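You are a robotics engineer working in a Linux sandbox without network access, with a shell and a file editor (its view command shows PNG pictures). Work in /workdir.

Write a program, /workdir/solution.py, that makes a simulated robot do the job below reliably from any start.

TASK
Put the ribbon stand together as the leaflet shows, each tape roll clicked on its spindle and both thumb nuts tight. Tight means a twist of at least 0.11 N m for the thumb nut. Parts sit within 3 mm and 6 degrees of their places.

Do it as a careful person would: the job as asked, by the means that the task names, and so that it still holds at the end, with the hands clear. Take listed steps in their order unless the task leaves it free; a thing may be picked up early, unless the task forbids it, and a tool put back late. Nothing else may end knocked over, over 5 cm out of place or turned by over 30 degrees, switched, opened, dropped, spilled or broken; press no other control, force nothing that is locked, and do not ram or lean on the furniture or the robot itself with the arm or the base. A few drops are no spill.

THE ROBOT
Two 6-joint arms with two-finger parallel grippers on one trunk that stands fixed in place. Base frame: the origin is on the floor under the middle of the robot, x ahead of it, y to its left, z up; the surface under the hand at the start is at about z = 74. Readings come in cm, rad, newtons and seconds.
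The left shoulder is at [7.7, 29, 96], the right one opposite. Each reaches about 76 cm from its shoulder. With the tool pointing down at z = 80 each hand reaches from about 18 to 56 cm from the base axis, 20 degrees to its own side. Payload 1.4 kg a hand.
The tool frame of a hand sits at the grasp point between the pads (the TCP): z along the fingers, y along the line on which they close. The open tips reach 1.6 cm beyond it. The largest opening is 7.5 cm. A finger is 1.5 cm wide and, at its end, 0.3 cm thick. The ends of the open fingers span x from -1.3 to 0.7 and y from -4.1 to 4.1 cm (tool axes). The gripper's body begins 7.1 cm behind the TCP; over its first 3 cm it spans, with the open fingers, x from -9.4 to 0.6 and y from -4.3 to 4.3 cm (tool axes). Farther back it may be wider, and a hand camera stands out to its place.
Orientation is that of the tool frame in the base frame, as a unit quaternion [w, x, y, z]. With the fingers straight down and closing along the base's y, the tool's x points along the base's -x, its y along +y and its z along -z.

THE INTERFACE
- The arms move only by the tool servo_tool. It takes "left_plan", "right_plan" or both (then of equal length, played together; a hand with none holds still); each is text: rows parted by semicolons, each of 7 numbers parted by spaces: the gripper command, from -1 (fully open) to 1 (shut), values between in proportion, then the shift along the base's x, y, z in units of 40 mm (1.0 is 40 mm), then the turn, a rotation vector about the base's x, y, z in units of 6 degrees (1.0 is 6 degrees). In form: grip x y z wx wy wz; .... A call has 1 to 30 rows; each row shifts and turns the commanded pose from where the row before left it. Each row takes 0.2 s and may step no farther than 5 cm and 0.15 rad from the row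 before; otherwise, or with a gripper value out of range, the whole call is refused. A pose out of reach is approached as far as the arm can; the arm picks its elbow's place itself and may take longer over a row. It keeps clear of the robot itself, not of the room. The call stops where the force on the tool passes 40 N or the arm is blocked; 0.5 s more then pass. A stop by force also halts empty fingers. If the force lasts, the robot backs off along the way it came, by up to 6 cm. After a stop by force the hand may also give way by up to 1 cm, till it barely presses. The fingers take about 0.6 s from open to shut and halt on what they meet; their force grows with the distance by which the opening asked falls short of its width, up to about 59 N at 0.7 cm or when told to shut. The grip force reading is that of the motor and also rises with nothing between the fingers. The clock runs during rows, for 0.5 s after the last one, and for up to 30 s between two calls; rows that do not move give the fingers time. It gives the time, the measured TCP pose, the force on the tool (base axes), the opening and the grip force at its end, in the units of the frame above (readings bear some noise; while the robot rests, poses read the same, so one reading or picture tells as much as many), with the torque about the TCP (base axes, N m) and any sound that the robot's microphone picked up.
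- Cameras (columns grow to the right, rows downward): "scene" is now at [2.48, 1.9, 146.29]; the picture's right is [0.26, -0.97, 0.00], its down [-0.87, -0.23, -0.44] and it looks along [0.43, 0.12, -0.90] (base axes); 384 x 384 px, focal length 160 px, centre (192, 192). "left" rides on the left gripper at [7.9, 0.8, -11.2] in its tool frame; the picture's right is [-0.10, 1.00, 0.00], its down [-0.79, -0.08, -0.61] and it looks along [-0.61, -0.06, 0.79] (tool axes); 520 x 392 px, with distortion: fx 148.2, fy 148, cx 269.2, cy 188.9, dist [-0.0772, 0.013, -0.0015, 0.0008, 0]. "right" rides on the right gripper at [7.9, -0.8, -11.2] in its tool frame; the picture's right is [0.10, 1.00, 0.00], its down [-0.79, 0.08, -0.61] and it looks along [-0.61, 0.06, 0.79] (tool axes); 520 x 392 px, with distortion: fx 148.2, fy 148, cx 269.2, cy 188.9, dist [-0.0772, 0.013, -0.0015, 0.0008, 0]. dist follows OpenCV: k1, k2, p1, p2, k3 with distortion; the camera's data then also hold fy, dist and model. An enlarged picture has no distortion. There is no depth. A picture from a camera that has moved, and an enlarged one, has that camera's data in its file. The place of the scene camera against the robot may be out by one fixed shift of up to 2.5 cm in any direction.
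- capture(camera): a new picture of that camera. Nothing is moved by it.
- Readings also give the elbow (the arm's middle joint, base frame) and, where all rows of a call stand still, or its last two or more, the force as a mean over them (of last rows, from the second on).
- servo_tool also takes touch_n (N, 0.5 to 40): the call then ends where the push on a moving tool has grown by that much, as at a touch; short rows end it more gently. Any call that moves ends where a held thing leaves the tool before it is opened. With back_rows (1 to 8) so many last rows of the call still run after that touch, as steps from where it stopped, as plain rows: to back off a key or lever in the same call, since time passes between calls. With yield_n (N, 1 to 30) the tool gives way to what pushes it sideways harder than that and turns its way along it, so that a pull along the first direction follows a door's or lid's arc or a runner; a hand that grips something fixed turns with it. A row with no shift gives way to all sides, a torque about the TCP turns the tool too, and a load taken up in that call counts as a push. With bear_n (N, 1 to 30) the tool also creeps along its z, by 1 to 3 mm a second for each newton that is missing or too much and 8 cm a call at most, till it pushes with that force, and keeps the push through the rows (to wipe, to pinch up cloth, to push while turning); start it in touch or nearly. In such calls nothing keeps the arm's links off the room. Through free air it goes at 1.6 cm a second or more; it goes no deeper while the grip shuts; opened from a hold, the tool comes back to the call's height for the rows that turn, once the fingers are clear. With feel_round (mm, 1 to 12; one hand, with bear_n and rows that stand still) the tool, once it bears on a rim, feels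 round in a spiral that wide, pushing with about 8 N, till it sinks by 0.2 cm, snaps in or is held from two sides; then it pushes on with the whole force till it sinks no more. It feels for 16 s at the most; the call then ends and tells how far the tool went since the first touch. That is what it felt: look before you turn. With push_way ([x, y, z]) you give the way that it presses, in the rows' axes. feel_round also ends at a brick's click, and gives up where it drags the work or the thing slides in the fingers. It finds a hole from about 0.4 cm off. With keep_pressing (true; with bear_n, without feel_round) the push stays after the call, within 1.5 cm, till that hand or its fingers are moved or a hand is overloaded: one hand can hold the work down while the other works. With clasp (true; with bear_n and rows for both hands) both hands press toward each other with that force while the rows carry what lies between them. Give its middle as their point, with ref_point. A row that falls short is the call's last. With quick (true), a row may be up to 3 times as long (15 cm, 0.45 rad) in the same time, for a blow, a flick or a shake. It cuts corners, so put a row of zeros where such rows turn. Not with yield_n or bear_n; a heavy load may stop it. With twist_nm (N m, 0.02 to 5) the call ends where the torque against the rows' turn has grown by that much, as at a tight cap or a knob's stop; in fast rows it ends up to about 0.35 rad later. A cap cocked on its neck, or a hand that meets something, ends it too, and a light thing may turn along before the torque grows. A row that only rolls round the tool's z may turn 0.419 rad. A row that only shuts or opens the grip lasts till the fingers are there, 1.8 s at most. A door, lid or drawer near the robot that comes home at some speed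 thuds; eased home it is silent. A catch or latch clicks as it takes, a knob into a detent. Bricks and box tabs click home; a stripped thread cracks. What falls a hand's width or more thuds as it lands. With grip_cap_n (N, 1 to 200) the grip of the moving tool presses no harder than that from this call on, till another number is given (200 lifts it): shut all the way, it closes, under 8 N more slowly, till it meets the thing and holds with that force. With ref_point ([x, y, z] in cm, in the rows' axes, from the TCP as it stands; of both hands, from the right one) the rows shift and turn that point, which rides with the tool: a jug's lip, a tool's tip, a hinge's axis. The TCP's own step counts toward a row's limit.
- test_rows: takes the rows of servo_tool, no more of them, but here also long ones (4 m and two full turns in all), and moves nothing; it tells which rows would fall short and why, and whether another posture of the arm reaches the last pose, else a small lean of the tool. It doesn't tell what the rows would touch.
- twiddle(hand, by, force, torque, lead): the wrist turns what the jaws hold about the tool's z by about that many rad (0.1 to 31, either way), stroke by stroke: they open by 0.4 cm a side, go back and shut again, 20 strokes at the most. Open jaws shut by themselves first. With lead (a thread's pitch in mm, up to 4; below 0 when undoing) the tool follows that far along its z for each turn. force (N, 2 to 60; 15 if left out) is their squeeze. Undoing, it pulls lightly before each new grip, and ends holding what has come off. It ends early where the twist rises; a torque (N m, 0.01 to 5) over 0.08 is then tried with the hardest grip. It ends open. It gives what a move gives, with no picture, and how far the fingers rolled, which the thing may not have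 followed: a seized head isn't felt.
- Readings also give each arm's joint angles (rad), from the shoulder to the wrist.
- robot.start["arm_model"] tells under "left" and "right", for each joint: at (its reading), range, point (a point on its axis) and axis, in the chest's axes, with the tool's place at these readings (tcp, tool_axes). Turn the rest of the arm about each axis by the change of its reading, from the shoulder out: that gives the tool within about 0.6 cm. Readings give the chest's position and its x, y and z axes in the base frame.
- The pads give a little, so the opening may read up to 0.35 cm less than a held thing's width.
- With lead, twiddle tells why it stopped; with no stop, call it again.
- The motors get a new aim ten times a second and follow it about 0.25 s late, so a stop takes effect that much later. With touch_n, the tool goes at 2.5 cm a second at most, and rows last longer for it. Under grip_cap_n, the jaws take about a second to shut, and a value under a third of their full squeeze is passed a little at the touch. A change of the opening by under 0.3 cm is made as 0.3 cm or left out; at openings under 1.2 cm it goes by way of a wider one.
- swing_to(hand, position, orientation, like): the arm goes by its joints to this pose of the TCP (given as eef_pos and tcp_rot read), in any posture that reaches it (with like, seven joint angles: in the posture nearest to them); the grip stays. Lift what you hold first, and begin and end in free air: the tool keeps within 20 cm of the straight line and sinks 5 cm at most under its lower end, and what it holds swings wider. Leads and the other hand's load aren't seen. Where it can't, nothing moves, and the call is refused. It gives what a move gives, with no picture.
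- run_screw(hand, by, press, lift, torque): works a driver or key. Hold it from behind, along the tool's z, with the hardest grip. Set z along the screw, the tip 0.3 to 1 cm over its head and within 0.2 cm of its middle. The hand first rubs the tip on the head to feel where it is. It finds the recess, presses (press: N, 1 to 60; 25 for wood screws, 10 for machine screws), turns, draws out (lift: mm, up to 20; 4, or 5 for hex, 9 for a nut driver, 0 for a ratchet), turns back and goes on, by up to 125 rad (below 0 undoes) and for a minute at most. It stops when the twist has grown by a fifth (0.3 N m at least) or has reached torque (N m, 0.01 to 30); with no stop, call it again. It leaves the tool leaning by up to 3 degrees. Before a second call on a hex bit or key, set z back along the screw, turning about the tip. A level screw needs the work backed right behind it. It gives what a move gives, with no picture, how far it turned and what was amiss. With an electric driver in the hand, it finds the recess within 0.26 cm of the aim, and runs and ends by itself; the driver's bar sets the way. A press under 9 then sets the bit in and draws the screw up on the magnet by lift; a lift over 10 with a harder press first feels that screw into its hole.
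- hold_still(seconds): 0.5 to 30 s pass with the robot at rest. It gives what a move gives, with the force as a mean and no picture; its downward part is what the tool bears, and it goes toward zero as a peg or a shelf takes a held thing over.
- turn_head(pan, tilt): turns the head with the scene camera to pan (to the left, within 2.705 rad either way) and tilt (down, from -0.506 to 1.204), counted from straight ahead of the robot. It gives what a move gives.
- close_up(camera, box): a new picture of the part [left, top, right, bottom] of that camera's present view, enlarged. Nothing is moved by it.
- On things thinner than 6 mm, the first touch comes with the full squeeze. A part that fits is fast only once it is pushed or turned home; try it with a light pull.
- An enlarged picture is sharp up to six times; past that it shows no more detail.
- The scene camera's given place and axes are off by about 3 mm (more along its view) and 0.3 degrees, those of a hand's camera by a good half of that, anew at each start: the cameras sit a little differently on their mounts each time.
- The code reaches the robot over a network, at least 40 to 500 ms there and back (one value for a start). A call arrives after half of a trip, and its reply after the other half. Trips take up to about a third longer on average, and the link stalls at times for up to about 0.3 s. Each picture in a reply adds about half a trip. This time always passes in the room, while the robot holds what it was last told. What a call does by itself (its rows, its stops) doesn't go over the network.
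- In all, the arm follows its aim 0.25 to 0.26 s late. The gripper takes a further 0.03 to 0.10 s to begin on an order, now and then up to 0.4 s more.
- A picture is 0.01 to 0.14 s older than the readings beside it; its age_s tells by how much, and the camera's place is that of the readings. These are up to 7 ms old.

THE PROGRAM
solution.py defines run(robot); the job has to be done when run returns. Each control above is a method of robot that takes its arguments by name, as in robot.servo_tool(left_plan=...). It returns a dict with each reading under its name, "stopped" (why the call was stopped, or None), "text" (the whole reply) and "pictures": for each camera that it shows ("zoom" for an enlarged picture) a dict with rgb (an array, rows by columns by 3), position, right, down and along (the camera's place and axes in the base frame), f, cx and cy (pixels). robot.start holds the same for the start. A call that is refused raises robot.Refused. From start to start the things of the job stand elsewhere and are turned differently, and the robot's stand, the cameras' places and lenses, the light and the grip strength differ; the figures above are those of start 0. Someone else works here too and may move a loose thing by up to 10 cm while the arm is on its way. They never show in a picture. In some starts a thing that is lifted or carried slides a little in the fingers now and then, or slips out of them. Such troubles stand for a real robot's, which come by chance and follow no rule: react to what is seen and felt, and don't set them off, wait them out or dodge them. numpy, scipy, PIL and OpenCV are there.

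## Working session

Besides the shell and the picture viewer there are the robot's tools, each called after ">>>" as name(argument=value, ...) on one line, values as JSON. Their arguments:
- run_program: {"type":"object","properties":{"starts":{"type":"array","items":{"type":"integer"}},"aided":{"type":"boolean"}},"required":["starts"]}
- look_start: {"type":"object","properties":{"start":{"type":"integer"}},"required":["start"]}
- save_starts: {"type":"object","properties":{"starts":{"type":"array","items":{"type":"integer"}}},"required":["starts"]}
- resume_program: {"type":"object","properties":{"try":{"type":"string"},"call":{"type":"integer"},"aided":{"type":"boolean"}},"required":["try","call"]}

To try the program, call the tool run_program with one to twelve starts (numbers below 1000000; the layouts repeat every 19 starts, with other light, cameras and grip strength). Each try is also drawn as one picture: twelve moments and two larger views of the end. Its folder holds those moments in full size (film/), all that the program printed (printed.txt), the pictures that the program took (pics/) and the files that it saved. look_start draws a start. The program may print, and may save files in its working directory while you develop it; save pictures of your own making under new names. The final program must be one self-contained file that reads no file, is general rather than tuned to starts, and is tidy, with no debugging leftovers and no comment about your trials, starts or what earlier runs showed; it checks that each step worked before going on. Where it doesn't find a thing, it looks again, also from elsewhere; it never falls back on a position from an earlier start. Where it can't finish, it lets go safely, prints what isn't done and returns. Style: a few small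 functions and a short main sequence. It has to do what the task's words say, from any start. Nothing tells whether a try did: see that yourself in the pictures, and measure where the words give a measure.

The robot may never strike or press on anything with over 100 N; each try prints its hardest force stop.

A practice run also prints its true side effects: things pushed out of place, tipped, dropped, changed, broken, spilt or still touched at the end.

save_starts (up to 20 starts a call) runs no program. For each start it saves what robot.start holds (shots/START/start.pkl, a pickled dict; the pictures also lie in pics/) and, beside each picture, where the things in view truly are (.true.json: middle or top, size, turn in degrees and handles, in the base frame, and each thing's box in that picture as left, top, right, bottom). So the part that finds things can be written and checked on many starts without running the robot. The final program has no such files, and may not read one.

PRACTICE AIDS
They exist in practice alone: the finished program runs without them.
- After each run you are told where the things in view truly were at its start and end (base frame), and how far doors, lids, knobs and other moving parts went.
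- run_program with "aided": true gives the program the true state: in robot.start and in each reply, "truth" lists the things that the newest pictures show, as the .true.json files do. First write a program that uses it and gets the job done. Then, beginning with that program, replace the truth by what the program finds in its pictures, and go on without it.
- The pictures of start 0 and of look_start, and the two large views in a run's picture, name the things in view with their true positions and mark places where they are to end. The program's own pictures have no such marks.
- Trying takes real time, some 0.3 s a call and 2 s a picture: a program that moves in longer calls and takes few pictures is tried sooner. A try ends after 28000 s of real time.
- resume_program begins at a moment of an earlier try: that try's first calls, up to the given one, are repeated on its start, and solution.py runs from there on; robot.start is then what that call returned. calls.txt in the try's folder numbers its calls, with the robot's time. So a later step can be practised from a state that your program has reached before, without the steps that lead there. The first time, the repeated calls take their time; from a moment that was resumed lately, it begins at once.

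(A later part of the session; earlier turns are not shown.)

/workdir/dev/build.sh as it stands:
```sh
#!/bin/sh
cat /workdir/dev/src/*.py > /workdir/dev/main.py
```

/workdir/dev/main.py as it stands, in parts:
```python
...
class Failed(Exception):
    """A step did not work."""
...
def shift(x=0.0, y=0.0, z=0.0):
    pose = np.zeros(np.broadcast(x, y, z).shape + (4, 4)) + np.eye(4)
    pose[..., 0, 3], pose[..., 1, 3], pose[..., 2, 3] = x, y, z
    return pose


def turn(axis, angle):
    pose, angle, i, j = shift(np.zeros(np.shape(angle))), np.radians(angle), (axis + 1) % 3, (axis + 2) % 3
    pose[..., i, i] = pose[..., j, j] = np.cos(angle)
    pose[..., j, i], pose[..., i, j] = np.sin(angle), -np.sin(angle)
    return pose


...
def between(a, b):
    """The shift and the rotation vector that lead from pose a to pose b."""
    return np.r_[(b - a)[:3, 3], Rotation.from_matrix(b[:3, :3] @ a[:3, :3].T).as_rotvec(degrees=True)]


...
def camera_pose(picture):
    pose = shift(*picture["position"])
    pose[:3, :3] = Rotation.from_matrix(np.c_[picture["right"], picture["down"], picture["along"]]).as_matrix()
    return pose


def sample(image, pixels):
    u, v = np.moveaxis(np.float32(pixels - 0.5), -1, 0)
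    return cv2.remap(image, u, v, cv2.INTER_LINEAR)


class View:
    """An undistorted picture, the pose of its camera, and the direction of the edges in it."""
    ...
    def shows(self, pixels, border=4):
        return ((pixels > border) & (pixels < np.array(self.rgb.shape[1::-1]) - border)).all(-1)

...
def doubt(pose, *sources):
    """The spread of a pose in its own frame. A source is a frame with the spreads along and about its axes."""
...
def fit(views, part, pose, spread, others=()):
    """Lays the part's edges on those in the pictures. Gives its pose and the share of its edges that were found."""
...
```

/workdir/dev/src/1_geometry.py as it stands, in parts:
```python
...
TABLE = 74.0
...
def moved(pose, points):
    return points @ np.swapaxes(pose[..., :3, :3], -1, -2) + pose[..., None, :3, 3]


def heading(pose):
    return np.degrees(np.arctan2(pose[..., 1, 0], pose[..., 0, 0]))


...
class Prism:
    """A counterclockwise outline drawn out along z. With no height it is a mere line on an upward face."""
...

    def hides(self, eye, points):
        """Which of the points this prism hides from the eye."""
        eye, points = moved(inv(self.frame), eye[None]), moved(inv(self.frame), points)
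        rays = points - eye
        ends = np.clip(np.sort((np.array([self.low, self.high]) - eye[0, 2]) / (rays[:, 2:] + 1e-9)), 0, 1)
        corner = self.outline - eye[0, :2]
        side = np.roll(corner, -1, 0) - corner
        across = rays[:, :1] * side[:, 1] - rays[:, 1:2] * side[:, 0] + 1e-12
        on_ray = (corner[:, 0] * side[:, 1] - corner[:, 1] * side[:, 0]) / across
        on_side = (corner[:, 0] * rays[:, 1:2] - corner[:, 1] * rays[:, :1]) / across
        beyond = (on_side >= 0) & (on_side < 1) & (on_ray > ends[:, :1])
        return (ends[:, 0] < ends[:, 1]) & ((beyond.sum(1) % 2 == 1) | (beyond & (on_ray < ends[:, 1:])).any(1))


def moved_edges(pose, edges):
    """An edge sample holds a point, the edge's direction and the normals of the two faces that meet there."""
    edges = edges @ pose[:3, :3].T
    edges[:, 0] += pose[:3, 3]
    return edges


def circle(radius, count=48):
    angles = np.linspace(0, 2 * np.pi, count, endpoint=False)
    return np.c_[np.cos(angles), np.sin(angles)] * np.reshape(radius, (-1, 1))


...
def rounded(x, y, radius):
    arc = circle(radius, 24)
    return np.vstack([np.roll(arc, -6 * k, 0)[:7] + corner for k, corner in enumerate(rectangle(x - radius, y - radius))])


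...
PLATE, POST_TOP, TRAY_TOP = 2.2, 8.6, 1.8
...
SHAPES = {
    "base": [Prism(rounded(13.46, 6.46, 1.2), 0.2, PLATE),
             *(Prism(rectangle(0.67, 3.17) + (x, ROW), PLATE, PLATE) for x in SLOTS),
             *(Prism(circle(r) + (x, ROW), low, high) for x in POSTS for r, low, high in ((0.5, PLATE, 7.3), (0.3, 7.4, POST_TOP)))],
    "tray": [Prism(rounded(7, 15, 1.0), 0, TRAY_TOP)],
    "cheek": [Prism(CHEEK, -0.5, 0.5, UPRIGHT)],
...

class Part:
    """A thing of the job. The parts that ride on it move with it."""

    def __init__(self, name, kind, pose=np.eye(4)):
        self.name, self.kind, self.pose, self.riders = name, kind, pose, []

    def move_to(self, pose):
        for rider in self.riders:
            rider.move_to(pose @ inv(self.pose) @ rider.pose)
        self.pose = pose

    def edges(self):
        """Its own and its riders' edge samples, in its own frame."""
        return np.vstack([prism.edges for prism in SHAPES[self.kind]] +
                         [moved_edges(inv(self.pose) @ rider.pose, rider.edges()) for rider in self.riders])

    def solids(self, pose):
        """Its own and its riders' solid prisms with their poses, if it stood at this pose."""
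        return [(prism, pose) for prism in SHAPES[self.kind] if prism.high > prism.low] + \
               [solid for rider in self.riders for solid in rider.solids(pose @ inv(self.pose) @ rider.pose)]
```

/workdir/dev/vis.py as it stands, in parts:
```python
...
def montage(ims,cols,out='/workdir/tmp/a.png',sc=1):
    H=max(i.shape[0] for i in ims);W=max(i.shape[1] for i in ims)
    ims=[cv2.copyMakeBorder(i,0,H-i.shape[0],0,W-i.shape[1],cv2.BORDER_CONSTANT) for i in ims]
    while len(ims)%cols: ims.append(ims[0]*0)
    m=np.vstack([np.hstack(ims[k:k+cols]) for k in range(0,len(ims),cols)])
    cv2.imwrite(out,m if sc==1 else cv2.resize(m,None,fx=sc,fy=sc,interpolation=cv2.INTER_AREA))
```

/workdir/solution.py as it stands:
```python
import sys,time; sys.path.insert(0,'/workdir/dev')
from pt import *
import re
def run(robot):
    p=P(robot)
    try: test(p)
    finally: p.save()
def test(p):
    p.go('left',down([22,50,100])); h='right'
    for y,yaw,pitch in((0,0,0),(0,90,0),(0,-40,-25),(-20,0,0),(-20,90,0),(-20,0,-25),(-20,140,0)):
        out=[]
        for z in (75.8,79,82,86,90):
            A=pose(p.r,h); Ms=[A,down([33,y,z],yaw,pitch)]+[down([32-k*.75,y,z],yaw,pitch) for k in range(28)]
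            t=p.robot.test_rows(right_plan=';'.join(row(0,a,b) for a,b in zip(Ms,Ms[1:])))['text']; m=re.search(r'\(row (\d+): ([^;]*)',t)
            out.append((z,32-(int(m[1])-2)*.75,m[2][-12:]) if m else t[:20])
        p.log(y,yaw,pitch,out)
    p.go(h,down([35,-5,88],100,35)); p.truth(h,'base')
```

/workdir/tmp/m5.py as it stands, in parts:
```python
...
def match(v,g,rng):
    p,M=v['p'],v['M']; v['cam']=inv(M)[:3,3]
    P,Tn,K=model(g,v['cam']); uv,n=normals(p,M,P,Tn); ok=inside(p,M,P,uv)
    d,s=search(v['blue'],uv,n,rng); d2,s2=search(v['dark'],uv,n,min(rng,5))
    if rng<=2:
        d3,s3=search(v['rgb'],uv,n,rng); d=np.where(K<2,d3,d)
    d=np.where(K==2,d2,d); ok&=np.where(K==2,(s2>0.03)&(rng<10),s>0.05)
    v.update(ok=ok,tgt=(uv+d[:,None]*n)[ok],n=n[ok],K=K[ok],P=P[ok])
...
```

```bash
cd /workdir; cat > dev/src/3_robot.py <<'E'


# ---------------------------------------------------------------- the robot

LINKS = (((6, -30, 96), Z), ((2, 0, 0), Y), ((0, 0, 26.4), Y), ((-6, 0, 24.5), Y), ((0, 0, 7.4), X), ((0, 0, 0), Y))
TOOL = shift(4.4, 16.63, 0) @ turn(X, -90)
LIMITS = np.array([(-147, -87, 31, -88, 2, -118), (171, 118, 174, 88, 177, 118)])
WIDE_OPEN = 7.5


class Link:
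    """The line to the robot, with its latest readings."""

    def __init__(self, robot):
        self.robot, self.readings = robot, dict(robot.start)

    def call(self, name, **arguments):
        reply = getattr(self.robot, name)(**arguments)
        self.readings.update(reply)
        return reply

    def zoom(self, camera, eye, point, radius):
        """An enlarged picture of the ball round a point, from a camera that stands at the pose eye."""
        lens, local = self.robot.start["pictures"][camera], inv(eye) @ np.r_[point, 1]
        scale, size = lens["f"] / max(local[2], 1), np.array(lens["rgb"].shape[1::-1])
        half = np.clip(scale * radius, 32, size.min() / 2) * size / size.min()
        middle = np.clip((lens["cx"], lens["cy"]) + scale * local[:2], half, size - half)
        box = [int(value) for value in (*(middle - half), *(middle + half))]
        return self.call("close_up", camera=camera, box=box)["pictures"]["zoom"]


class Arm:
    """One arm. Its poses are true ones: the readings, corrected by the measured joint offsets and camera mount."""

    def __init__(self, link, side):
        self.link, self.side, self.opening = link, side, WIDE_OPEN
        self.mirror = np.diag([1, -1 if side == "left" else 1, 1, 1])
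        self.offsets, self.mount = np.zeros(6), np.eye(4)
        self.eye = inv(self.read_pose()) @ camera_pose(link.robot.start["pictures"][side])

    def reading(self, name):
        return np.array(self.link.readings[f"{self.side}_{name}"], float)

    def read_joints(self):
        return np.degrees(np.delete(self.reading("joint angles"), 2))

    def read_pose(self):
        pose = shift(*self.reading("eef_pos"))
        pose[:3, :3] = Rotation.from_quat(np.roll(self.reading("tcp_rot"), -1)).as_matrix()
        return pose

    def joints(self):
        return self.read_joints() + self.offsets

    def correction(self, read_joints):
        return self.forward(read_joints + self.offsets) @ inv(self.forward(read_joints))

    def pose(self):
        return self.correction(self.read_joints()) @ self.read_pose()

    def forward(self, joints, links=6, end=TOOL):
        pose = np.eye(4)
        for k, (place, axis) in enumerate(LINKS[:links]):
            pose = pose @ shift(*place) @ turn(axis, joints[..., k])
        return self.mirror @ pose @ end @ self.mirror

    def inverse(self, pose):
        """The joint angles for this pose of the tool. Beyond its reach the arm points that way, nearly straight."""
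        wrist = shift(-6, 30, -96) @ self.mirror @ pose @ self.mirror @ inv(TOOL)
        pan = np.arctan2(wrist[..., 1, 3], wrist[..., 0, 3])
        wrist = turn(Z, -np.degrees(pan)) @ wrist
        slope = np.arctan2(wrist[..., 0, 1], wrist[..., 2, 1]) % (2 * np.pi)
        out, up = wrist[..., 0, 3] - 2 - 7.4 * np.sin(slope), wrist[..., 2, 3] - 7.4 * np.cos(slope)
        upper, fore = 26.4, np.hypot(6, 24.5)
        bend = np.arccos(np.clip((out ** 2 + up ** 2 - upper ** 2 - fore ** 2) / (2 * upper * fore), -1, 0.96))
        shoulder = np.arctan2(out, up) - np.arctan2(fore * np.sin(bend), upper + fore * np.cos(bend))
        elbow = bend + np.arctan2(6, 24.5)
        swing, roll = np.arccos(np.clip(wrist[..., 1, 1], -1, 1)), np.arctan2(wrist[..., 1, 0], -wrist[..., 1, 2])
        return np.degrees(np.stack([pan, shoulder, elbow, slope - shoulder - elbow, swing, roll], -1))

    def camera(self):
        return self.pose() @ self.eye @ self.mount

    def look(self, point, radius):
        picture = self.link.zoom(self.side, self.camera(), point, radius)
        return View(picture, self.correction(self.read_joints()) @ camera_pose(picture) @ self.mount)

    def play(self, steps, **options):
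        """Plays steps of shift and rotation vector. Gives the last reply."""
        grip = 1 - 2 * self.opening / WIDE_OPEN
        rows = [" ".join(f"{value:.5f}" for value in (grip, *step[:3] / 4, *step[3:] / 6)) for step in steps]
        for first in range(0, len(rows), 30):
            reply = self.link.call("servo_tool", **{f"{self.side}_plan": ";".join(rows[first:first + 30])}, **options)
            if reply["stopped"]:
                break
        return reply

    def glide(self, joints, pace=1.0):
        """Goes through free air to these joint angles."""
        start, end = self.read_joints(), np.clip(joints - self.offsets, LIMITS[0] - (0, 0, 10, 0, 0, 0), LIMITS[1])
        for count in range(1, 200):
            shares = np.linspace(0, 1, count + 1)[:, None]
            poses = self.forward(start + (end - start) * (shares - 0.07 * np.sin(2 * np.pi * shares)))
            steps = np.array([between(a, b) for a, b in zip(poses, poses[1:])])
            if (norm(steps.reshape(-1, 2, 3), axis=2) < np.array([4.5, 8.4]) * pace).all():
                break
        if self.play(steps)["stopped"]:
            raise Failed(f"the {self.side} arm was stopped on its way")

    def rise(self, height, pace=0.4):
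        self.glide(self.inverse(shift(z=height) @ self.pose()), pace)

    def nudge(self, step, **options):
        """Moves by a short shift and rotation vector. Gives the reply."""
        step = (np.reshape(step, (2, 3)) @ self.correction(self.read_joints())[:3, :3]).ravel()
        count = int(max(norm(step[:3]) / 1.5, norm(step[3:]) / 4)) + 1
        return self.play([step / count] * count, **options)

    def settle(self, goal, tolerance=0.07):
        """Brings the tool to a nearby pose in free air, against the friction of the joints."""
        for _ in range(6):
            error = between(self.pose(), goal)
            if norm(error / (1, 1, 3, 8, 8, 8)) < tolerance:
                break
            self.nudge(0.7 * error)

    def lower(self, goal, stride, steer=0.7, push=1.6):
        """Goes down to the goal, or till the tool trails its command by push. Gives the height left above the goal."""
        behind = 0.0
        for _ in range(20):
            before = self.pose()
            error = between(before, goal)
            if error[Z] > -0.08 or behind > push:
                break
            step = steer * error
            step[Z] = max(error[Z] - 0.3 * max(behind - 0.5, 0), -stride)
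            if self.nudge(step)["stopped"]:
                return (before - goal)[Z, 3]
            behind += (self.pose() - before)[Z, 3] - step[Z]
        left = (self.pose() - goal)[Z, 3]
        if behind > 0.8:
            self.nudge((0, 0, behind - 0.5, 0, 0, 0))
        return left

    def grip(self, opening, **options):
        """Moves the fingers. Gives the width they stop at."""
        self.opening = min(opening, WIDE_OPEN)
        self.play(np.zeros((1, 6)), **options)
        return float(self.reading("grip_width"))
E
cat > tmp/lean.py <<'E'
import sys,pickle; sys.path.insert(0,'/workdir/dev')
from main import *; from vis import *
ims=[]
for k in (1,3,6,9,13,17):
    L=pickle.load(open((f'runs/005_start{k}' if k<10 else f'runs/008_start{k}')+'/log.pkl','rb')); p=L[8]['pic']; v=View(p,camera_pose(p))
    g=cv2.GaussianBlur(p['rgb'],(0,0),1).min(2); m=np.uint8(g>np.percentile(g,97)*.88); m=cv2.morphologyEx(m,cv2.MORPH_CLOSE,np.ones((5,5)))
    c=max(cv2.findContours(m,0,1)[0],key=cv2.contourArea); h=cv2.convexHull(c); q=cv2.approxPolyDP(h,15,True)[:,0]
    im=p['rgb'][...,::-1].copy(); cv2.polylines(im,[q],True,(0,0,255)); ims.append(im)
    if len(q)==4:
        R=np.c_[(q-v.centre)/v.focal,np.ones(4)]@v.pose[:3,:3].T
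        n=[np.cross(R[i],R[(i+1)%4]) for i in range(4)]
        d=[np.cross(n[0],n[2]),np.cross(n[1],n[3])]; print(k,[np.round(x/norm(x),2) for x in d])
montage(ims,3,sc=.7)
E
sh dev/build.sh; python3 tmp/lean.py
```

```text
1 [array([-0.82, -0.01, -0.57]), array([-0.17,  0.99,  0.01])]
3 [array([-0.54, -0.1 , -0.84]), array([-0.17,  0.99,  0.01])]
6 [array([-0.46, -0.08, -0.88]), array([-0.15,  0.99,  0.  ])]
9 [array([-0.76, -0.1 , -0.64]), array([-0.07,  1.  ,  0.  ])]
13 [array([-0.07, -1.  , -0.04]), array([-0.94, -0.  , -0.33])]
17 [array([ 0.02, -1.  , -0.  ]), array([-0.53,  0.  , -0.85])]
```

View /workdir/tmp/a.png

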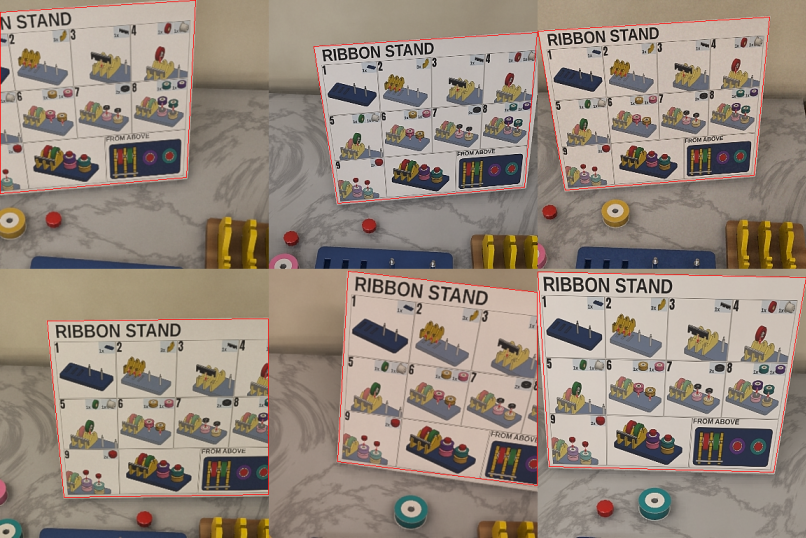

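```bash
cd /workdir; cat > dev/src/4_survey.py <<'E'


# ---------------------------------------------------------------- finding things on the table

CELL = 1 / 3
GRID = np.stack(np.meshgrid(np.arange(10, 95, CELL), np.arange(-55, 65, CELL), TABLE + 2, indexing="ij"), -1)[:, :, 0]
HUES = {"blue": (221, 10), "wood": (30, 8), "yellow": (46, 8), "pink": (336, 12), "purple": (267, 15), "teal": (185, 15),
        "red": (2, 11), "green": (128, 25)}


def cells(points):
    return np.clip(np.rint((points[..., :2] - GRID[0, 0, :2]) / CELL), 0, np.array(GRID.shape[:2]) - 1).astype(np.int32)


def covered(points):
    """The cells of the grid that lie among these points, seen from above."""
    return cv2.fillConvexPoly(np.zeros(GRID.shape[:2], np.uint8), cv2.convexHull(cells(points)[:, ::-1].copy()), 1) > 0


def depth(mask):
    """How far each cell lies inside the mask."""
    return CELL * cv2.distanceTransform(np.uint8(mask), cv2.DIST_L2, 5)


def grown(mask, by):
    return depth(~mask) <= by


def on_table(pose, sideways, about):
    """A source of doubt for a thing that may have slid and turned where it stands."""
    return shift(*pose[:3, 3]), (sideways, sideways, 0, 0, 0, about)


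class Survey:
    """The table as seen from above, pieced together from the pictures of one camera."""

    def __init__(self, views):
        self.views, self.taken, image = views, np.zeros(GRID.shape[:2], bool), np.zeros(GRID.shape, np.float32)
        for view in views:
            pixels = view.pixels(GRID)
            image = np.where(view.shows(pixels, 1)[..., None], sample(view.rgb, pixels), image)
        near = image[(abs(GRID[..., :2] - (42, 15)) < 24).all(-1)]
        grey = np.median(near[(np.ptp(near, axis=1) < 0.3 * near.max(1)) & (near.max(1) > 0.7 * np.percentile(near, 85))], 0)
        self.hue, self.saturation, self.value = cv2.split(cv2.cvtColor(image / grey, cv2.COLOR_RGB2HSV))
        self.bare = (self.saturation < 0.25) & (self.value > 0.55) & (self.value < 1.25)

    def coloured(self, colour):
        hue, tolerance = HUES[colour]
        return (abs((self.hue - hue + 180) % 360 - 180) < tolerance) & (self.saturation > 0.3) & (self.value > 0.25)

    def shadow(self, part, pose):
        """The cells where the part shows if it stands at this pose."""
        eye, points = self.views[0].pose[:3, 3], moved(pose, part.cloud())
        return covered(eye + (points - eye) * (GRID[0, 0, Z] - eye[Z]) / (points[:, Z:] - eye[Z]))

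    def claim(self, part):
        self.taken |= grown(self.shadow(part, part.pose), 0.5)

    def matches(self, part, mask, attitudes):
        """For each attitude of the part, where its outline best matches the mask, and how well."""
        middle = GRID[len(GRID) // 2, GRID.shape[1] // 2] * (1, 1, 0)
        for attitude in attitudes:
            points = moved(attitude, part.cloud())
            reach = int((abs(points[:, :2]).max() + 2.5) / CELL)
            window = tuple(slice(centre - reach, centre + reach + 1) for centre in cells(middle))
            apart = depth(~covered(points + middle)[window])
            inside, round_it = (np.float32(zone / zone.sum()) for zone in (apart == 0, (apart > 0.9) & (apart < 2.2)))
            score = cv2.filter2D(np.float32(mask), -1, inside - round_it) + \
                cv2.filter2D(np.float32(self.bare | self.taken) - 1, -1, 0.5 * round_it)
            yield score.max(), shift(*GRID.reshape(-1, 3)[score.argmax(), :2]) @ attitude

    def find(self, part, attitudes, slack=0.15):
        """Looks for the part by its colour and checks it by its edges. Gives its pose or None."""
        mask, found = self.coloured(part.colour) & ~self.taken, [(0.6, None)]
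        for _ in range(3):
            best = sorted(self.matches(part, mask, attitudes), key=lambda match: -match[0])[:4]
            for score, pose in best:
                spread = doubt(pose, (self.views[0].pose, (slack,) * 3 + (0.1,) * 3), on_table(pose, 0.7, 8))
                pose, share = fit(self.views[1:] or self.views, part, pose, spread)
                found.append((share + score if score > 0.15 else 0, pose))
            if max(quality for quality, _ in found) > 1.0:
                break
            mask &= ~grown(self.shadow(part, best[0][1]), 1)
        print(part.name, np.round([q for q, _ in found[1:]], 2), round(score, 2), end=" ") if DEBUG else None
        return max(found, key=lambda entry: entry[0])[1]

    def strangers(self):
        """Points on the things that are no part of the job. They are taken to rise steeply from their outlines."""
        odd = ((self.value > 1.25) | (self.saturation > 0.33) & (self.value > 0.4) & ~self.coloured("wood")) & ~self.taken
        odd = depth(grown(odd, 1.5)) > 1.5
        odd = grown(depth(odd) > 2, 2)
        return np.dstack([GRID[..., :2], TABLE + np.minimum(2 + 2 * depth(odd), 28)])[::2, ::2][odd[::2, ::2]]

    def table_top(self):
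        """The cells where a thing can be put down once the parts are out of the way."""
        top = depth(grown(depth(self.bare | self.taken) > 0.7, 1.2)) > 1.2
        return depth(top & ~grown(self.value > 1.25, 1) | self.taken) > 1.0
DEBUG=False
E
python3 - <<'E'
import re
p='/workdir/dev/src/1_geometry.py'; s=open(p).read()
a=s.index('class Part:')
s=s[:a]+'''class Part:
    """A thing of the job. The parts that ride on it move with it."""

    def __init__(self, name, kind, colour):
        self.name, self.kind, self.colour = name, kind, colour
        self.pose, self.host, self.riders = np.eye(4), None, []

    def move_to(self, pose):
        for rider in self.riders:
            rider.move_to(pose @ inv(self.pose) @ rider.pose)
        self.pose = pose

    def ride_on(self, host):
        if self.host:
            self.host.riders.remove(self)
        if host:
            host.riders.append(self)
        self.host = host

    def edges(self):
        """Its own and its riders' edge samples, in its own frame."""
        return np.vstack([prism.edges for prism in SHAPES[self.kind]] +
                         [moved_edges(inv(self.pose) @ rider.pose, rider.edges()) for rider in self.riders])

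    def cloud(self):
        """Points all over it and its riders, in its own frame."""
        return np.vstack([CLOUDS[self.kind]] + [moved(inv(self.pose) @ rider.pose, rider.cloud()) for rider in self.riders])

    def solids(self, pose):
        """Its own and its riders' solid prisms with their poses, if it stood at this pose."""
        return [(prism, pose) for prism in SHAPES[self.kind] if prism.high > prism.low] + \\
               [solid for rider in self.riders for solid in rider.solids(pose @ inv(self.pose) @ rider.pose)]
'''
s=s.replace('''}


class Part:''','''}
CLOUDS = {kind: thinned(np.vstack([prism.cloud() for prism in prisms]), 0.35) for kind, prisms in SHAPES.items()}


class Part:''')
s=s.replace('''    def hides(self''','''    def cloud(self):
        points, middle = self.edges[:, 0], self.edges[:, 0].mean(0)
        inward = (middle - points) @ self.frame[:3, :2] @ self.frame[:3, :2].T
        return np.vstack([points + share * inward for share in np.arange(0, 1, 0.2)])

    def hides(self''')
s=s.replace('''def heading(pose):''','''def thinned(points, spacing):
    return points[np.unique(points // spacing, axis=0, return_index=True)[1]]


def levelled(pose, measured):
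    """The pose, only shifted sideways and turned about the upright to match a measured one."""
    step = between(pose, measured)
    return shift(*pose[:3, 3] + step[:3] * (1, 1, 0)) @ turn(Z, step[5]) @ shift(*-pose[:3, 3]) @ pose


def heading(pose):''')
s=s.replace('''"tray": [Prism(rounded(7, 15, 1.0), 0, TRAY_TOP)]''','''"tray": [Prism(rounded(7.5, 14.8, 1.0), 0, TRAY_TOP)]''')
open(p,'w').write(s)
E
cat > tmp/sv.py <<'E'
import sys,pickle,time; sys.path.insert(0,'/workdir/dev')
import main; from main import *; from vis import *
np.set_printoptions(precision=2,suppress=True,linewidth=170)
def load(k):
    L=pickle.load(open((f'/workdir/runs/005_start{k}' if k<10 else f'/workdir/runs/008_start{k}')+'/log.pkl','rb'))
    T=[]
    for e in L:
        for t in e['truth']:
            if not any(t['name']==u['name'] and norm(np.subtract(t['centre'],u['centre']))<1 for u in T): T.append(t)
    return [View(e['pic'],camera_pose(e['pic'])) for e in [L[0]]+L[2:8]],T
def tp(t,z): return shift(*t['centre'][:2],z)@turn(Z,t['yaw'])
def corrected(k):
    V,T=load(k); base=Part('base','base','blue'); B=tp(T[0],74)
    M=Survey(V).find(base,shift(z=74)@turn(Z,np.arange(0,360,6)),1.2)
    for v in V: v.pose=B@inv(M)@v.pose
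    base.pose=B; return V,T,base,M
E
cat > tmp/t2.py <<'E'
from sv import *
from scipy.optimize import minimize
ims=[];R=[]
for k in (0,1,3,6,7,9,13):
    t=time.time(); V,T,base,M=corrected(k); print(k,between(base.pose,M),time.time()-t)
    C=[t for t in T if 'cheek' in t['name']]; c=np.mean([t['centre'] for t in C],0); F=shift(*c[:2],74)@turn(Z,C[0]['yaw'])
    print([ (t['name'][:6],np.round(inv(F)@[*t['centre'],1],1)[:2].tolist()) for t in T if t['name'][:4] in('tear','tape','spac','stan')])
    X_,Y_=np.meshgrid(np.arange(-10,10,.05),np.arange(9,-26,-.05)); P=moved(F,np.stack([X_,Y_,0*X_+1.8],-1))
    im=np.zeros(P.shape,np.float32)
    for v in V: px=v.pixels(P); im=np.where(v.shows(px,1)[...,None],sample(v.rgb,px),im)
    im=np.uint8(np.clip(im*1.5,0,255))[...,::-1].copy()
    for x in range(-8,10,2): cv2.line(im,(200+x*20,0),(200+x*20,10),(0,0,255))
    ims.append(im)
    tray=Part('tray','tray','wood'); P=F@shift(0,-8.4)
    def sc(x):
        SHAPES['tray']=[Prism(rounded(x[0],x[1],1.0),0,1.8)]
        return fit(V[1:],tray,P,doubt(P,on_table(P,.5,.5)))
    r=max(((sc((a,b)),a,b) for a in np.arange(7.2,8,.1) for b in np.arange(14.2,15.2,.1)),key=lambda r:r[0][1]); print(r[1:],r[0][1],between(np.eye(4),inv(F)@r[0][0]))
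montage(ims[:4],4,sc=.8)
E
sh dev/build.sh; cd tmp; python3 t2.py
```

```text
0 [ 1.02 -1.02 -0.91 -0.03  0.06  0.27] 1.1256334781646729
[('stand ', [-4.2, 0.1]), ('stand ', [0.0, -0.0]), ('stand ', [4.2, -0.0]), ('tear b', [1.0, -8.6]), ('tape s', [-3.0, -13.3]), ('tape s', [4.5, -13.4]), ('spacer', [-3.1, -19.3]), ('spacer', [4.4, -19.4])]
(np.float64(7.799999999999998), np.float64(14.799999999999997)) 0.955503512880562 [ 1.16 -7.29 -0.    0.    0.   -0.25]
1 [ 0.23  0.96 -0.79 -0.03  0.08 -0.33] 1.1981630325317383
[('stand ', [-4.1, 0.0]), ('stand ', [-0.0, 0.0]), ('stand ', [4.2, -0.1]), ('tear b', [1.0, -8.6]), ('tape s', [-3.1, -13.4]), ('tape s', [4.4, -13.4]), ('spacer', [-3.1, -19.4]), ('spacer', [4.4, -19.4])]
(np.float64(7.799999999999998), np.float64(14.899999999999997)) 0.9498607242339833 [ 1.07 -7.1  -0.   -0.    0.    0.  ]
3 [-1.33 -0.35 -0.51  0.    0.05 -0.4 ] 1.1963067054748535
[('stand ', [-4.2, 0.0]), ('stand ', [0.0, 0.0]), ('stand ', [4.2, -0.0]), ('tear b', [0.9, -8.6]), ('tape s', [-3.1, -13.4]), ('tape s', [4.4, -13.4]), ('spacer', [-3.2, -19.4]), ('spacer', [4.3, -19.5])]
(np.float64(7.699999999999998), np.float64(14.699999999999998)) 1.0 [ 0.96 -7.42  0.    0.   -0.   -0.35]
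6 [-0.32  1.09 -0.79 -0.03  0.05  0.45] 1.2532191276550293
[('stand ', [-4.2, -0.0]), ('stand ', [-0.0, 0.0]), ('stand ', [4.2, 0.0]), ('tear b', [1.0, -8.5]), ('tape s', [-3.0, -13.4]), ('tape s', [4.5, -13.4]), ('spacer', [-3.0, -19.4]), ('spacer', [4.5, -19.4])]
(np.float64(7.799999999999998), np.float64(14.899999999999997)) 0.9824561403508771 [ 1.13 -7.28 -0.   -0.    0.    0.09]
7 [-1.31  0.25 -0.37  0.    0.09  0.28] 1.3109118938446045
[('stand ', [-4.2, 0.0]), ('stand ', [0.0, 0.0]), ('stand ', [4.2, -0.0]), ('tear b', [1.0, -8.6]), ('tape s', [-3.1, -13.4]), ('tape s', [4.4, -13.5]), ('spacer', [-3.1, -19.3]), ('spacer', [4.3, -19.4])]
(np.float64(7.799999999999998), np.float64(14.699999999999998)) 0.9615384615384616 [ 1.03 -7.55 -0.    0.    0.   -0.36]
9 [-1.34 -0.   -0.8  -0.04  0.05  0.35] 1.2735865116119385
[('stand ', [-4.2, 0.0]), ('stand ', [0.0, 0.0]), ('stand ', [4.2, 0.0]), ('tear b', [1.0, -8.6]), ('tape s', [-3.0, -13.4]), ('tape s', [4.5, -13.4]), ('spacer', [-3.0, -19.4]), ('spacer', [4.5, -19.4])]
(np.float64(7.799999999999998), np.float64(14.899999999999997)) 0.9853249475890985 [ 1.14 -7.33 -0.   -0.    0.   -0.32]
13 [-0.71 -0.96 -0.42 -0.03  0.1   0.04] 1.3048245906829834
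[('stand ', [-4.2, 0.0]), ('stand ', [0.0, -0.0]), ('stand ', [4.2, -0.0]), ('tear b', [1.0, -8.6]), ('tape s', [-3.1, -13.4]), ('tape s', [4.4, -13.5]), ('spacer', [-3.2, -19.4]), ('spacer', [4.3, -19.5])]
(np.float64(7.799999999999998), np.float64(14.799999999999997)) 1.0 [ 1.11 -7.4  -0.   -0.    0.   -0.52]
```

View /workdir/tmp/a.png

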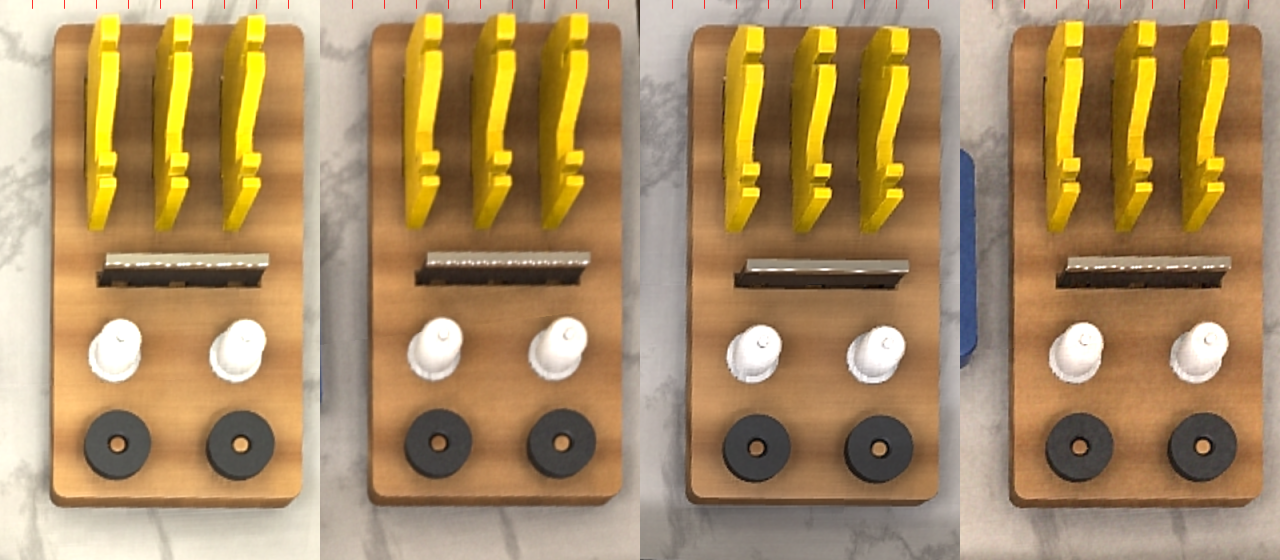

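```bash
cd /workdir/tmp; cat > t3.py <<'E'
from sv import *; import ak
OFF={'left':np.radians([0.4,-0.25,0.9,-1.7,0.32,-0.45]),'right':np.radians([0.15,1.38,-0.84,1.54,2.23,-1.87])}
ims=[]
def und(p):
    K=np.array([[p['f'],0,p['cx']],[0,p['f'],p['cy']],[0,0,1]]); q=dict(p)
    if 'dist' in p: q['rgb']=cv2.undistort(p['rgb'],K,np.array(p['dist']))
    return q
def draw(v):
    im=cv2.resize(np.uint8(np.clip(v.rgb*2,0,255))[...,::-1],None,fx=1.3,fy=1.3)
    for x,z,c in((15,87.5,(0,0,255)),(15,85,(0,255,0)),(15,82,(255,0,0))):
        P=np.c_[np.full(60,x),np.linspace(-45,45,60),np.full(60,z)]; P=P[moved(inv(v.pose),P)[:,2]>2]
        for u in v.pixels(P)*1.3: cv2.circle(im,(int(u[0]),int(u[1])),1,c,-1)
    return im
for run in('011_start6','007_start6','006_start6'):
  for e in pickle.load(open(f'../runs/{run}/log.pkl','rb')):
    h=e['cam']
    if h=='scene': continue
    q=ak.joints(e['state'],h); v=View(und(e['pic']),ak.fk(h,q+OFF[h])@inv(ak.fk(h,q))@camera_pose(e['pic']))
    P=np.c_[np.full(60,15),np.linspace(-45,45,60),np.full(60,85)]
    if (v.shows(v.pixels(P))&(moved(inv(v.pose),P)[:,2]>4)).sum()>12: ims.append(draw(v)); print(run,e['tag'],v.pose[:3,3])
V,T,base,M=corrected(6)
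montage([draw(V[5])]+ims[:5],3,sc=.75)
E
python3 t3.py
```

```text
011_start6 raw [ 48.6  -41.07  87.28]
006_start6 base [ 31.78  -8.79 103.95]
```

View /workdir/tmp/a.png

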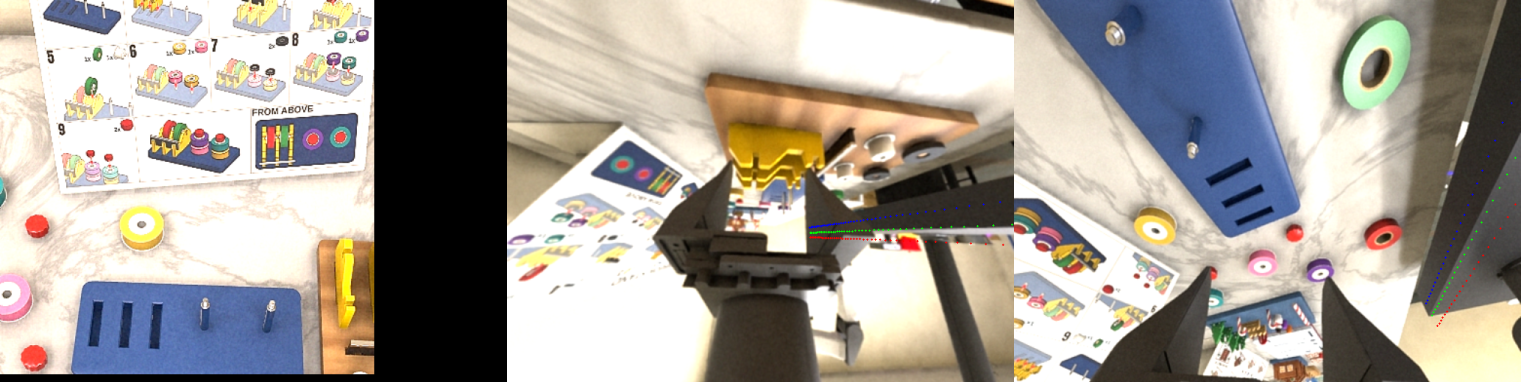

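```bash
cd /workdir/tmp; cat >> t3.py <<'E'
montage([cv2.resize(ims[0][230:370,390:676],None,fx=2.4,fy=2.4,interpolation=cv2.INTER_CUBIC),cv2.resize(np.clip(ims[1][130:450,520:676]*1.6,0,255).astype(np.uint8),None,fx=1.5,fy=1.5),draw(V[3])[330:500],draw(V[4])[330:500]],2)
E
python3 t3.py >/dev/null
```

```text
(no output)
```

View /workdir/tmp/a.png

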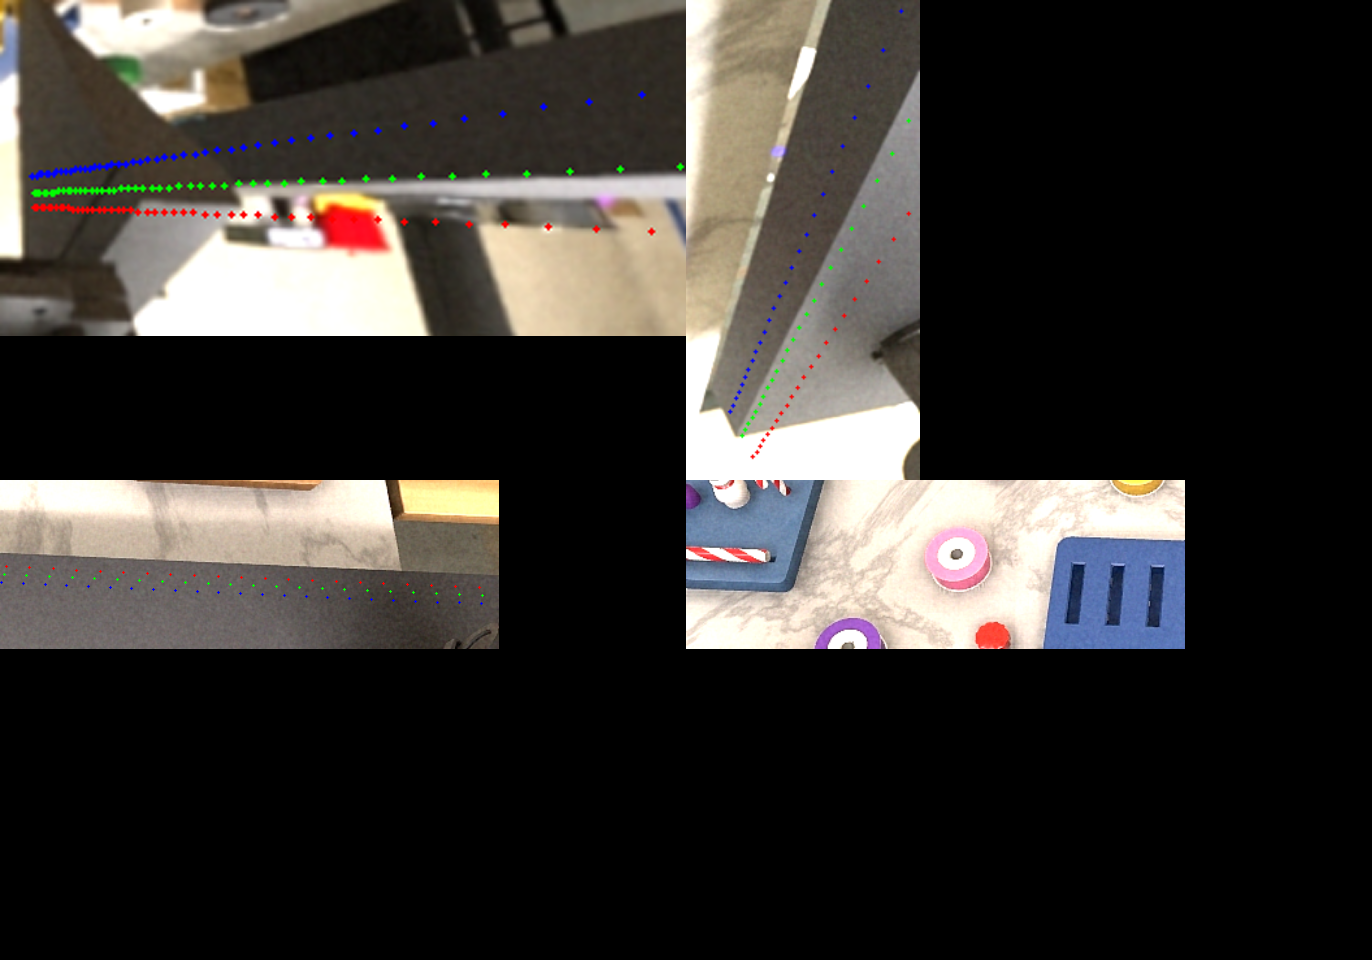

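```bash
cd /workdir
for r in 020 021 022; do echo "#### $r"; sed -n '8,60p' runs/${r}_start6/solution.py; done; tail -30 runs/022_start6/out.txt | cut -c1-230;  head -24 runs/021_start6/out.txt | cut -c1-230
```

```text
#### 020
    xy=np.array([34.5,8]); h='left'; p.g[h]=1; z=82.9
    for k in range(14):
        t0=time.time()
        p.grip(h,4.4); p.go(h,down([*xy,z+1.1],55),n=29,hold=0); p.fine(h,down([*xy,z+1.1],55),.15); p.grip(h,0)
        Ms=[pose(p.r,h)]+[fk(h,ik(h,down([*xy,z+1.1],y))-OFF[h]) for y in np.linspace(55,-130,25)[1:]]
        p.r=p.robot.servo_tool(left_plan=';'.join(row(1,a,b) for a,b in zip(Ms,Ms[1:])),twist_nm=.12)
        t=p.truth(h,'nut',xy); z=t['centre'][2]
        p.log(k,p.r['t'],round(time.time()-t0),(p.r['stopped'] or '')[:90],p.q(h)[5],p.r['left_ft_torque'],p.r['left_force'],p.at(h)[:3,3])
    p.truth(h,'base')
#### 021
    xy=np.array([34.5,8]); h='left'; p.g[h]=1; z=82.9
    def roll(g,a,n,**kw):
        w=pose(p.r,h)[:3,2]*np.degrees(a)/6/n
        return [f'{g} 0 0 0 {w[0]:.4f} {w[1]:.4f} {w[2]:.4f}']*n
    op=1-2*4.2/7.5; stops=0
    for k in range(22):
        t0=time.time(); a=p.q(h)[5]
        p.g[h]=op; p.send(h,roll(op,0,1)+roll(op,-(1.75-a),9)); p.fine(h,down([*xy,z+1.1],np.degrees(np.arctan2(-p.at(h)[1,0],-p.at(h)[0,0]))),.15)
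        p.g[h]=1; p.send(h,roll(1,0,1))
        tw=.1 if stops<2 else .1*stops
        p.r=p.robot.servo_tool(left_plan=';'.join(roll(1,3.4,9 if z>82.45 else 18)),twist_nm=tw)
        t=p.truth(h,'nut',xy); z=t['centre'][2]; stops+=bool(p.r['stopped'])
        p.log(k,p.r['t'],round(time.time()-t0),tw,(p.r['stopped'] or '')[:90],p.q(h)[5],p.r['left_ft_torque'],p.r['left_force'],p.at(h)[:3,3],[k for k in p.r if 'ound' in k])
        if stops: p.truth(h,'base')
        if stops>7: break
#### 022
    xy=np.array([34.5,8]); h='left'; p.g[h]=1; z=82.5
    def roll(g,a,n,**kw):
        w=pose(p.r,h)[:3,2]*np.degrees(a)/6/n
        return [f'{g} 0 0 0 {w[0]:.4f} {w[1]:.4f} {w[2]:.4f}']*n
    def show(tag):
        r=p.robot.close_up(camera=h,box=[209,138,329,228]); t=[t for t in r['truth'] if 'nut' in t['name']]
        A=p.at(h); p.log(tag,[x['yaw'] for x in t],'hand %.1f'%np.degrees(np.arctan2(-A[1,0],-A[0,0])),p.r['left_ft_torque'][2],p.r['left_grip_width'],(p.r['stopped'] or '')[:60],[(k,v) for k,v in p.r.items() if 'ound' in k])
    op=1-2*4.2/7.5
    def regrip():
        p.g[h]=op; p.send(h,roll(op,0,1)); show('open'); p.send(h,roll(op,-(1-p.q(h)[5]),7)); p.fine(h,down([*xy,z+1.1],np.degrees(np.arctan2(-p.at(h)[1,0],-p.at(h)[0,0]))),.15)
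        p.g[h]=1; p.send(h,roll(1,0,1)); show('shut')
    regrip(); p.send(h,roll(1,.8,4)); show('fast')
    for k in range(16):
        p.send(h,roll(1,.05,1)); show('fwd')
        if p.r['left_ft_torque'][2]<-.45: break
    regrip()
    for k in range(12): p.send(h,roll(1,-.03,1)); show('back')
    p.r=p.robot.servo_tool(left_plan=';'.join(roll(1,1.2,24)),twist_nm=.3); show('twist')
    p.r=p.robot.hold_still(seconds=.5); show('still')
    regrip()
    for k in range(8): p.send(h,roll(1,-.03,1)); show('back')
fwd [-169.0, -170.0] hand -67.3 0.56 2.81  []
fwd [-170.0, -170.0] hand -68.6 0.74 2.81  []
fwd [-170.0, -170.0] hand -71.5 0.76 2.85  []
fwd [-170.0, -170.0] hand -74.8 0.65 2.89  []
open [-169.0, -170.0] hand -78.4 0.06 4.18  []
shut [-169.0, -170.0] hand 14.0 -0.12 2.89  []
back [-169.0, -170.0] hand 14.3 -0.19 2.89  []
back [-167.0, -170.0] hand 15.7 -0.22 2.89  []
back [-166.0, -170.0] hand 17.7 -0.2 2.89  []
back [-164.0, -170.0] hand 19.3 -0.21 2.89  []
back [-162.0, -170.0] hand 21.2 -0.24 2.89  []
back [-161.0, -170.0] hand 22.8 -0.2 2.89  []
back [-159.0, -170.0] hand 24.7 -0.17 2.89  []
back [-158.0, -170.0] hand 26.2 -0.11 2.89  []
back [-155.0, -170.0] hand 28.5 -0.22 2.89  []
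back [-154.0, -170.0] hand 30.1 -0.12 2.89  []
back [-152.0, -170.0] hand 31.9 -0.11 2.89  []
back [-150.0, -170.0] hand 34.1 -0.14 2.89  []
twist [-169.0, -170.0] hand 13.7 -0.12 2.89 stopped in row 10 (left hand): the torque grew by the amount []
still [-169.0, -170.0] hand 13.7 -0.04 2.89  []
open [-169.0, -170.0] hand 13.6 -0.03 4.18  []
shut [-169.0, -170.0] hand 24.3 0.02 2.81  []
back [-169.0, -170.0] hand 24.8 -0.18 2.81  []
back [-168.0, -170.0] hand 26.1 -0.21 2.81  []
back [-166.0, -170.0] hand 27.5 -0.18 2.81  []
back [-164.0, -170.0] hand 29.4 -0.22 2.81  []
back [-163.0, -170.0] hand 30.8 -0.19 2.81  []
back [-161.0, -170.0] hand 33.0 -0.22 2.81  []
back [-159.0, -170.0] hand 34.3 -0.23 2.81  []
back [-158.0, -170.0] hand 36.3 -0.18 2.81  []
truth nut [([34.5, 8.0, 82.9], -169.0, 0)]
0 351.4 15 0.1  -1.449 [0.18, 0.18, 0.06] [2.7, -3.1, 0.4] [34.75  7.99 84.02] []
truth nut [([34.5, 8.0, 82.8], -4.0, 0)]
1 361.9 16 0.1  -1.662 [0.19, 0.32, 0.08] [5.0, -3.0, 0.3] [34.74  8.06 83.98] []
truth nut [([34.5, 8.0, 82.8], 163.0, 0)]
2 370.6 14 0.1  -1.655 [0.15, 0.3, 0.09] [1.6, 0.7, -0.9] [34.73  8.   83.98] []
truth nut [([34.5, 8.0, 82.7], -32.0, 0)]
3 379.4 13 0.1  -1.66 [0.31, 0.35, 0.03] [4.8, -4.0, 0.3] [34.77  8.05 83.93] []
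truth nut [([34.5, 8.0, 82.6], 133.0, 0)]
4 387.2 13 0.1  -1.641 [0.18, 0.29, 0.04] [3.2, -2.3, 0.0] [34.65  7.91 83.79] []
truth nut [([34.5, 8.0, 82.6], -62.0, 0)]
5 397.9 18 0.1  -1.655 [0.05, 0.08, 0.1] [2.7, -2.7, 0.6] [34.71  7.98 83.83] []
truth nut [([34.5, 8.0, 82.5], 104.0, 0)]
6 407.4 16 0.1  -1.662 [0.09, 0.26, 0.05] [3.2, -1.8, 2.5] [34.77  8.05 83.83] []
truth nut [([34.5, 8.0, 82.5], -90.0, 0)]
7 414.7 16 0.1  -1.639 [-0.32, -0.34, 0.08] [-1.9, 2.3, 1.2] [34.86  8.13 83.76] []
truth nut [([34.5, 8.0, 82.5], -159.0, 0)]
8 422.6 13 0.1 stopped in row 4 (left hand): the torque grew by the amount asked; the commanded pose is n 0.372 [-0.24, -0.07, -0.2] [1.9, 0.3, 1.4] [34.64  8.06 83.67] []
truth base [([34.0, 9.9, 78.3], -90.0, 0)]
truth nut [([34.5, 8.0, 82.5], -156.0, 0)]
9 428.9 9 0.1 stopped in row 2 (left hand): the torque grew by the amount asked; the commanded pose is n 1.62 [0.09, -0.01, -0.17] [2.1, -1.2, 2.3] [34.63  7.87 83.69] []
truth base [([34.0, 9.8, 78.3], -90.0, 0)]
truth nut [([34.5, 8.0, 82.5], -152.0, 0)]
10 434.5 9 0.2 stopped in row 3 (left hand): the torque grew by the amount asked; the commanded pose is n 1.445 [-0.26, -0.26, -0.17] [0.2, 0.3, 1.8] [34.76  8.08 83.6 ] []
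```

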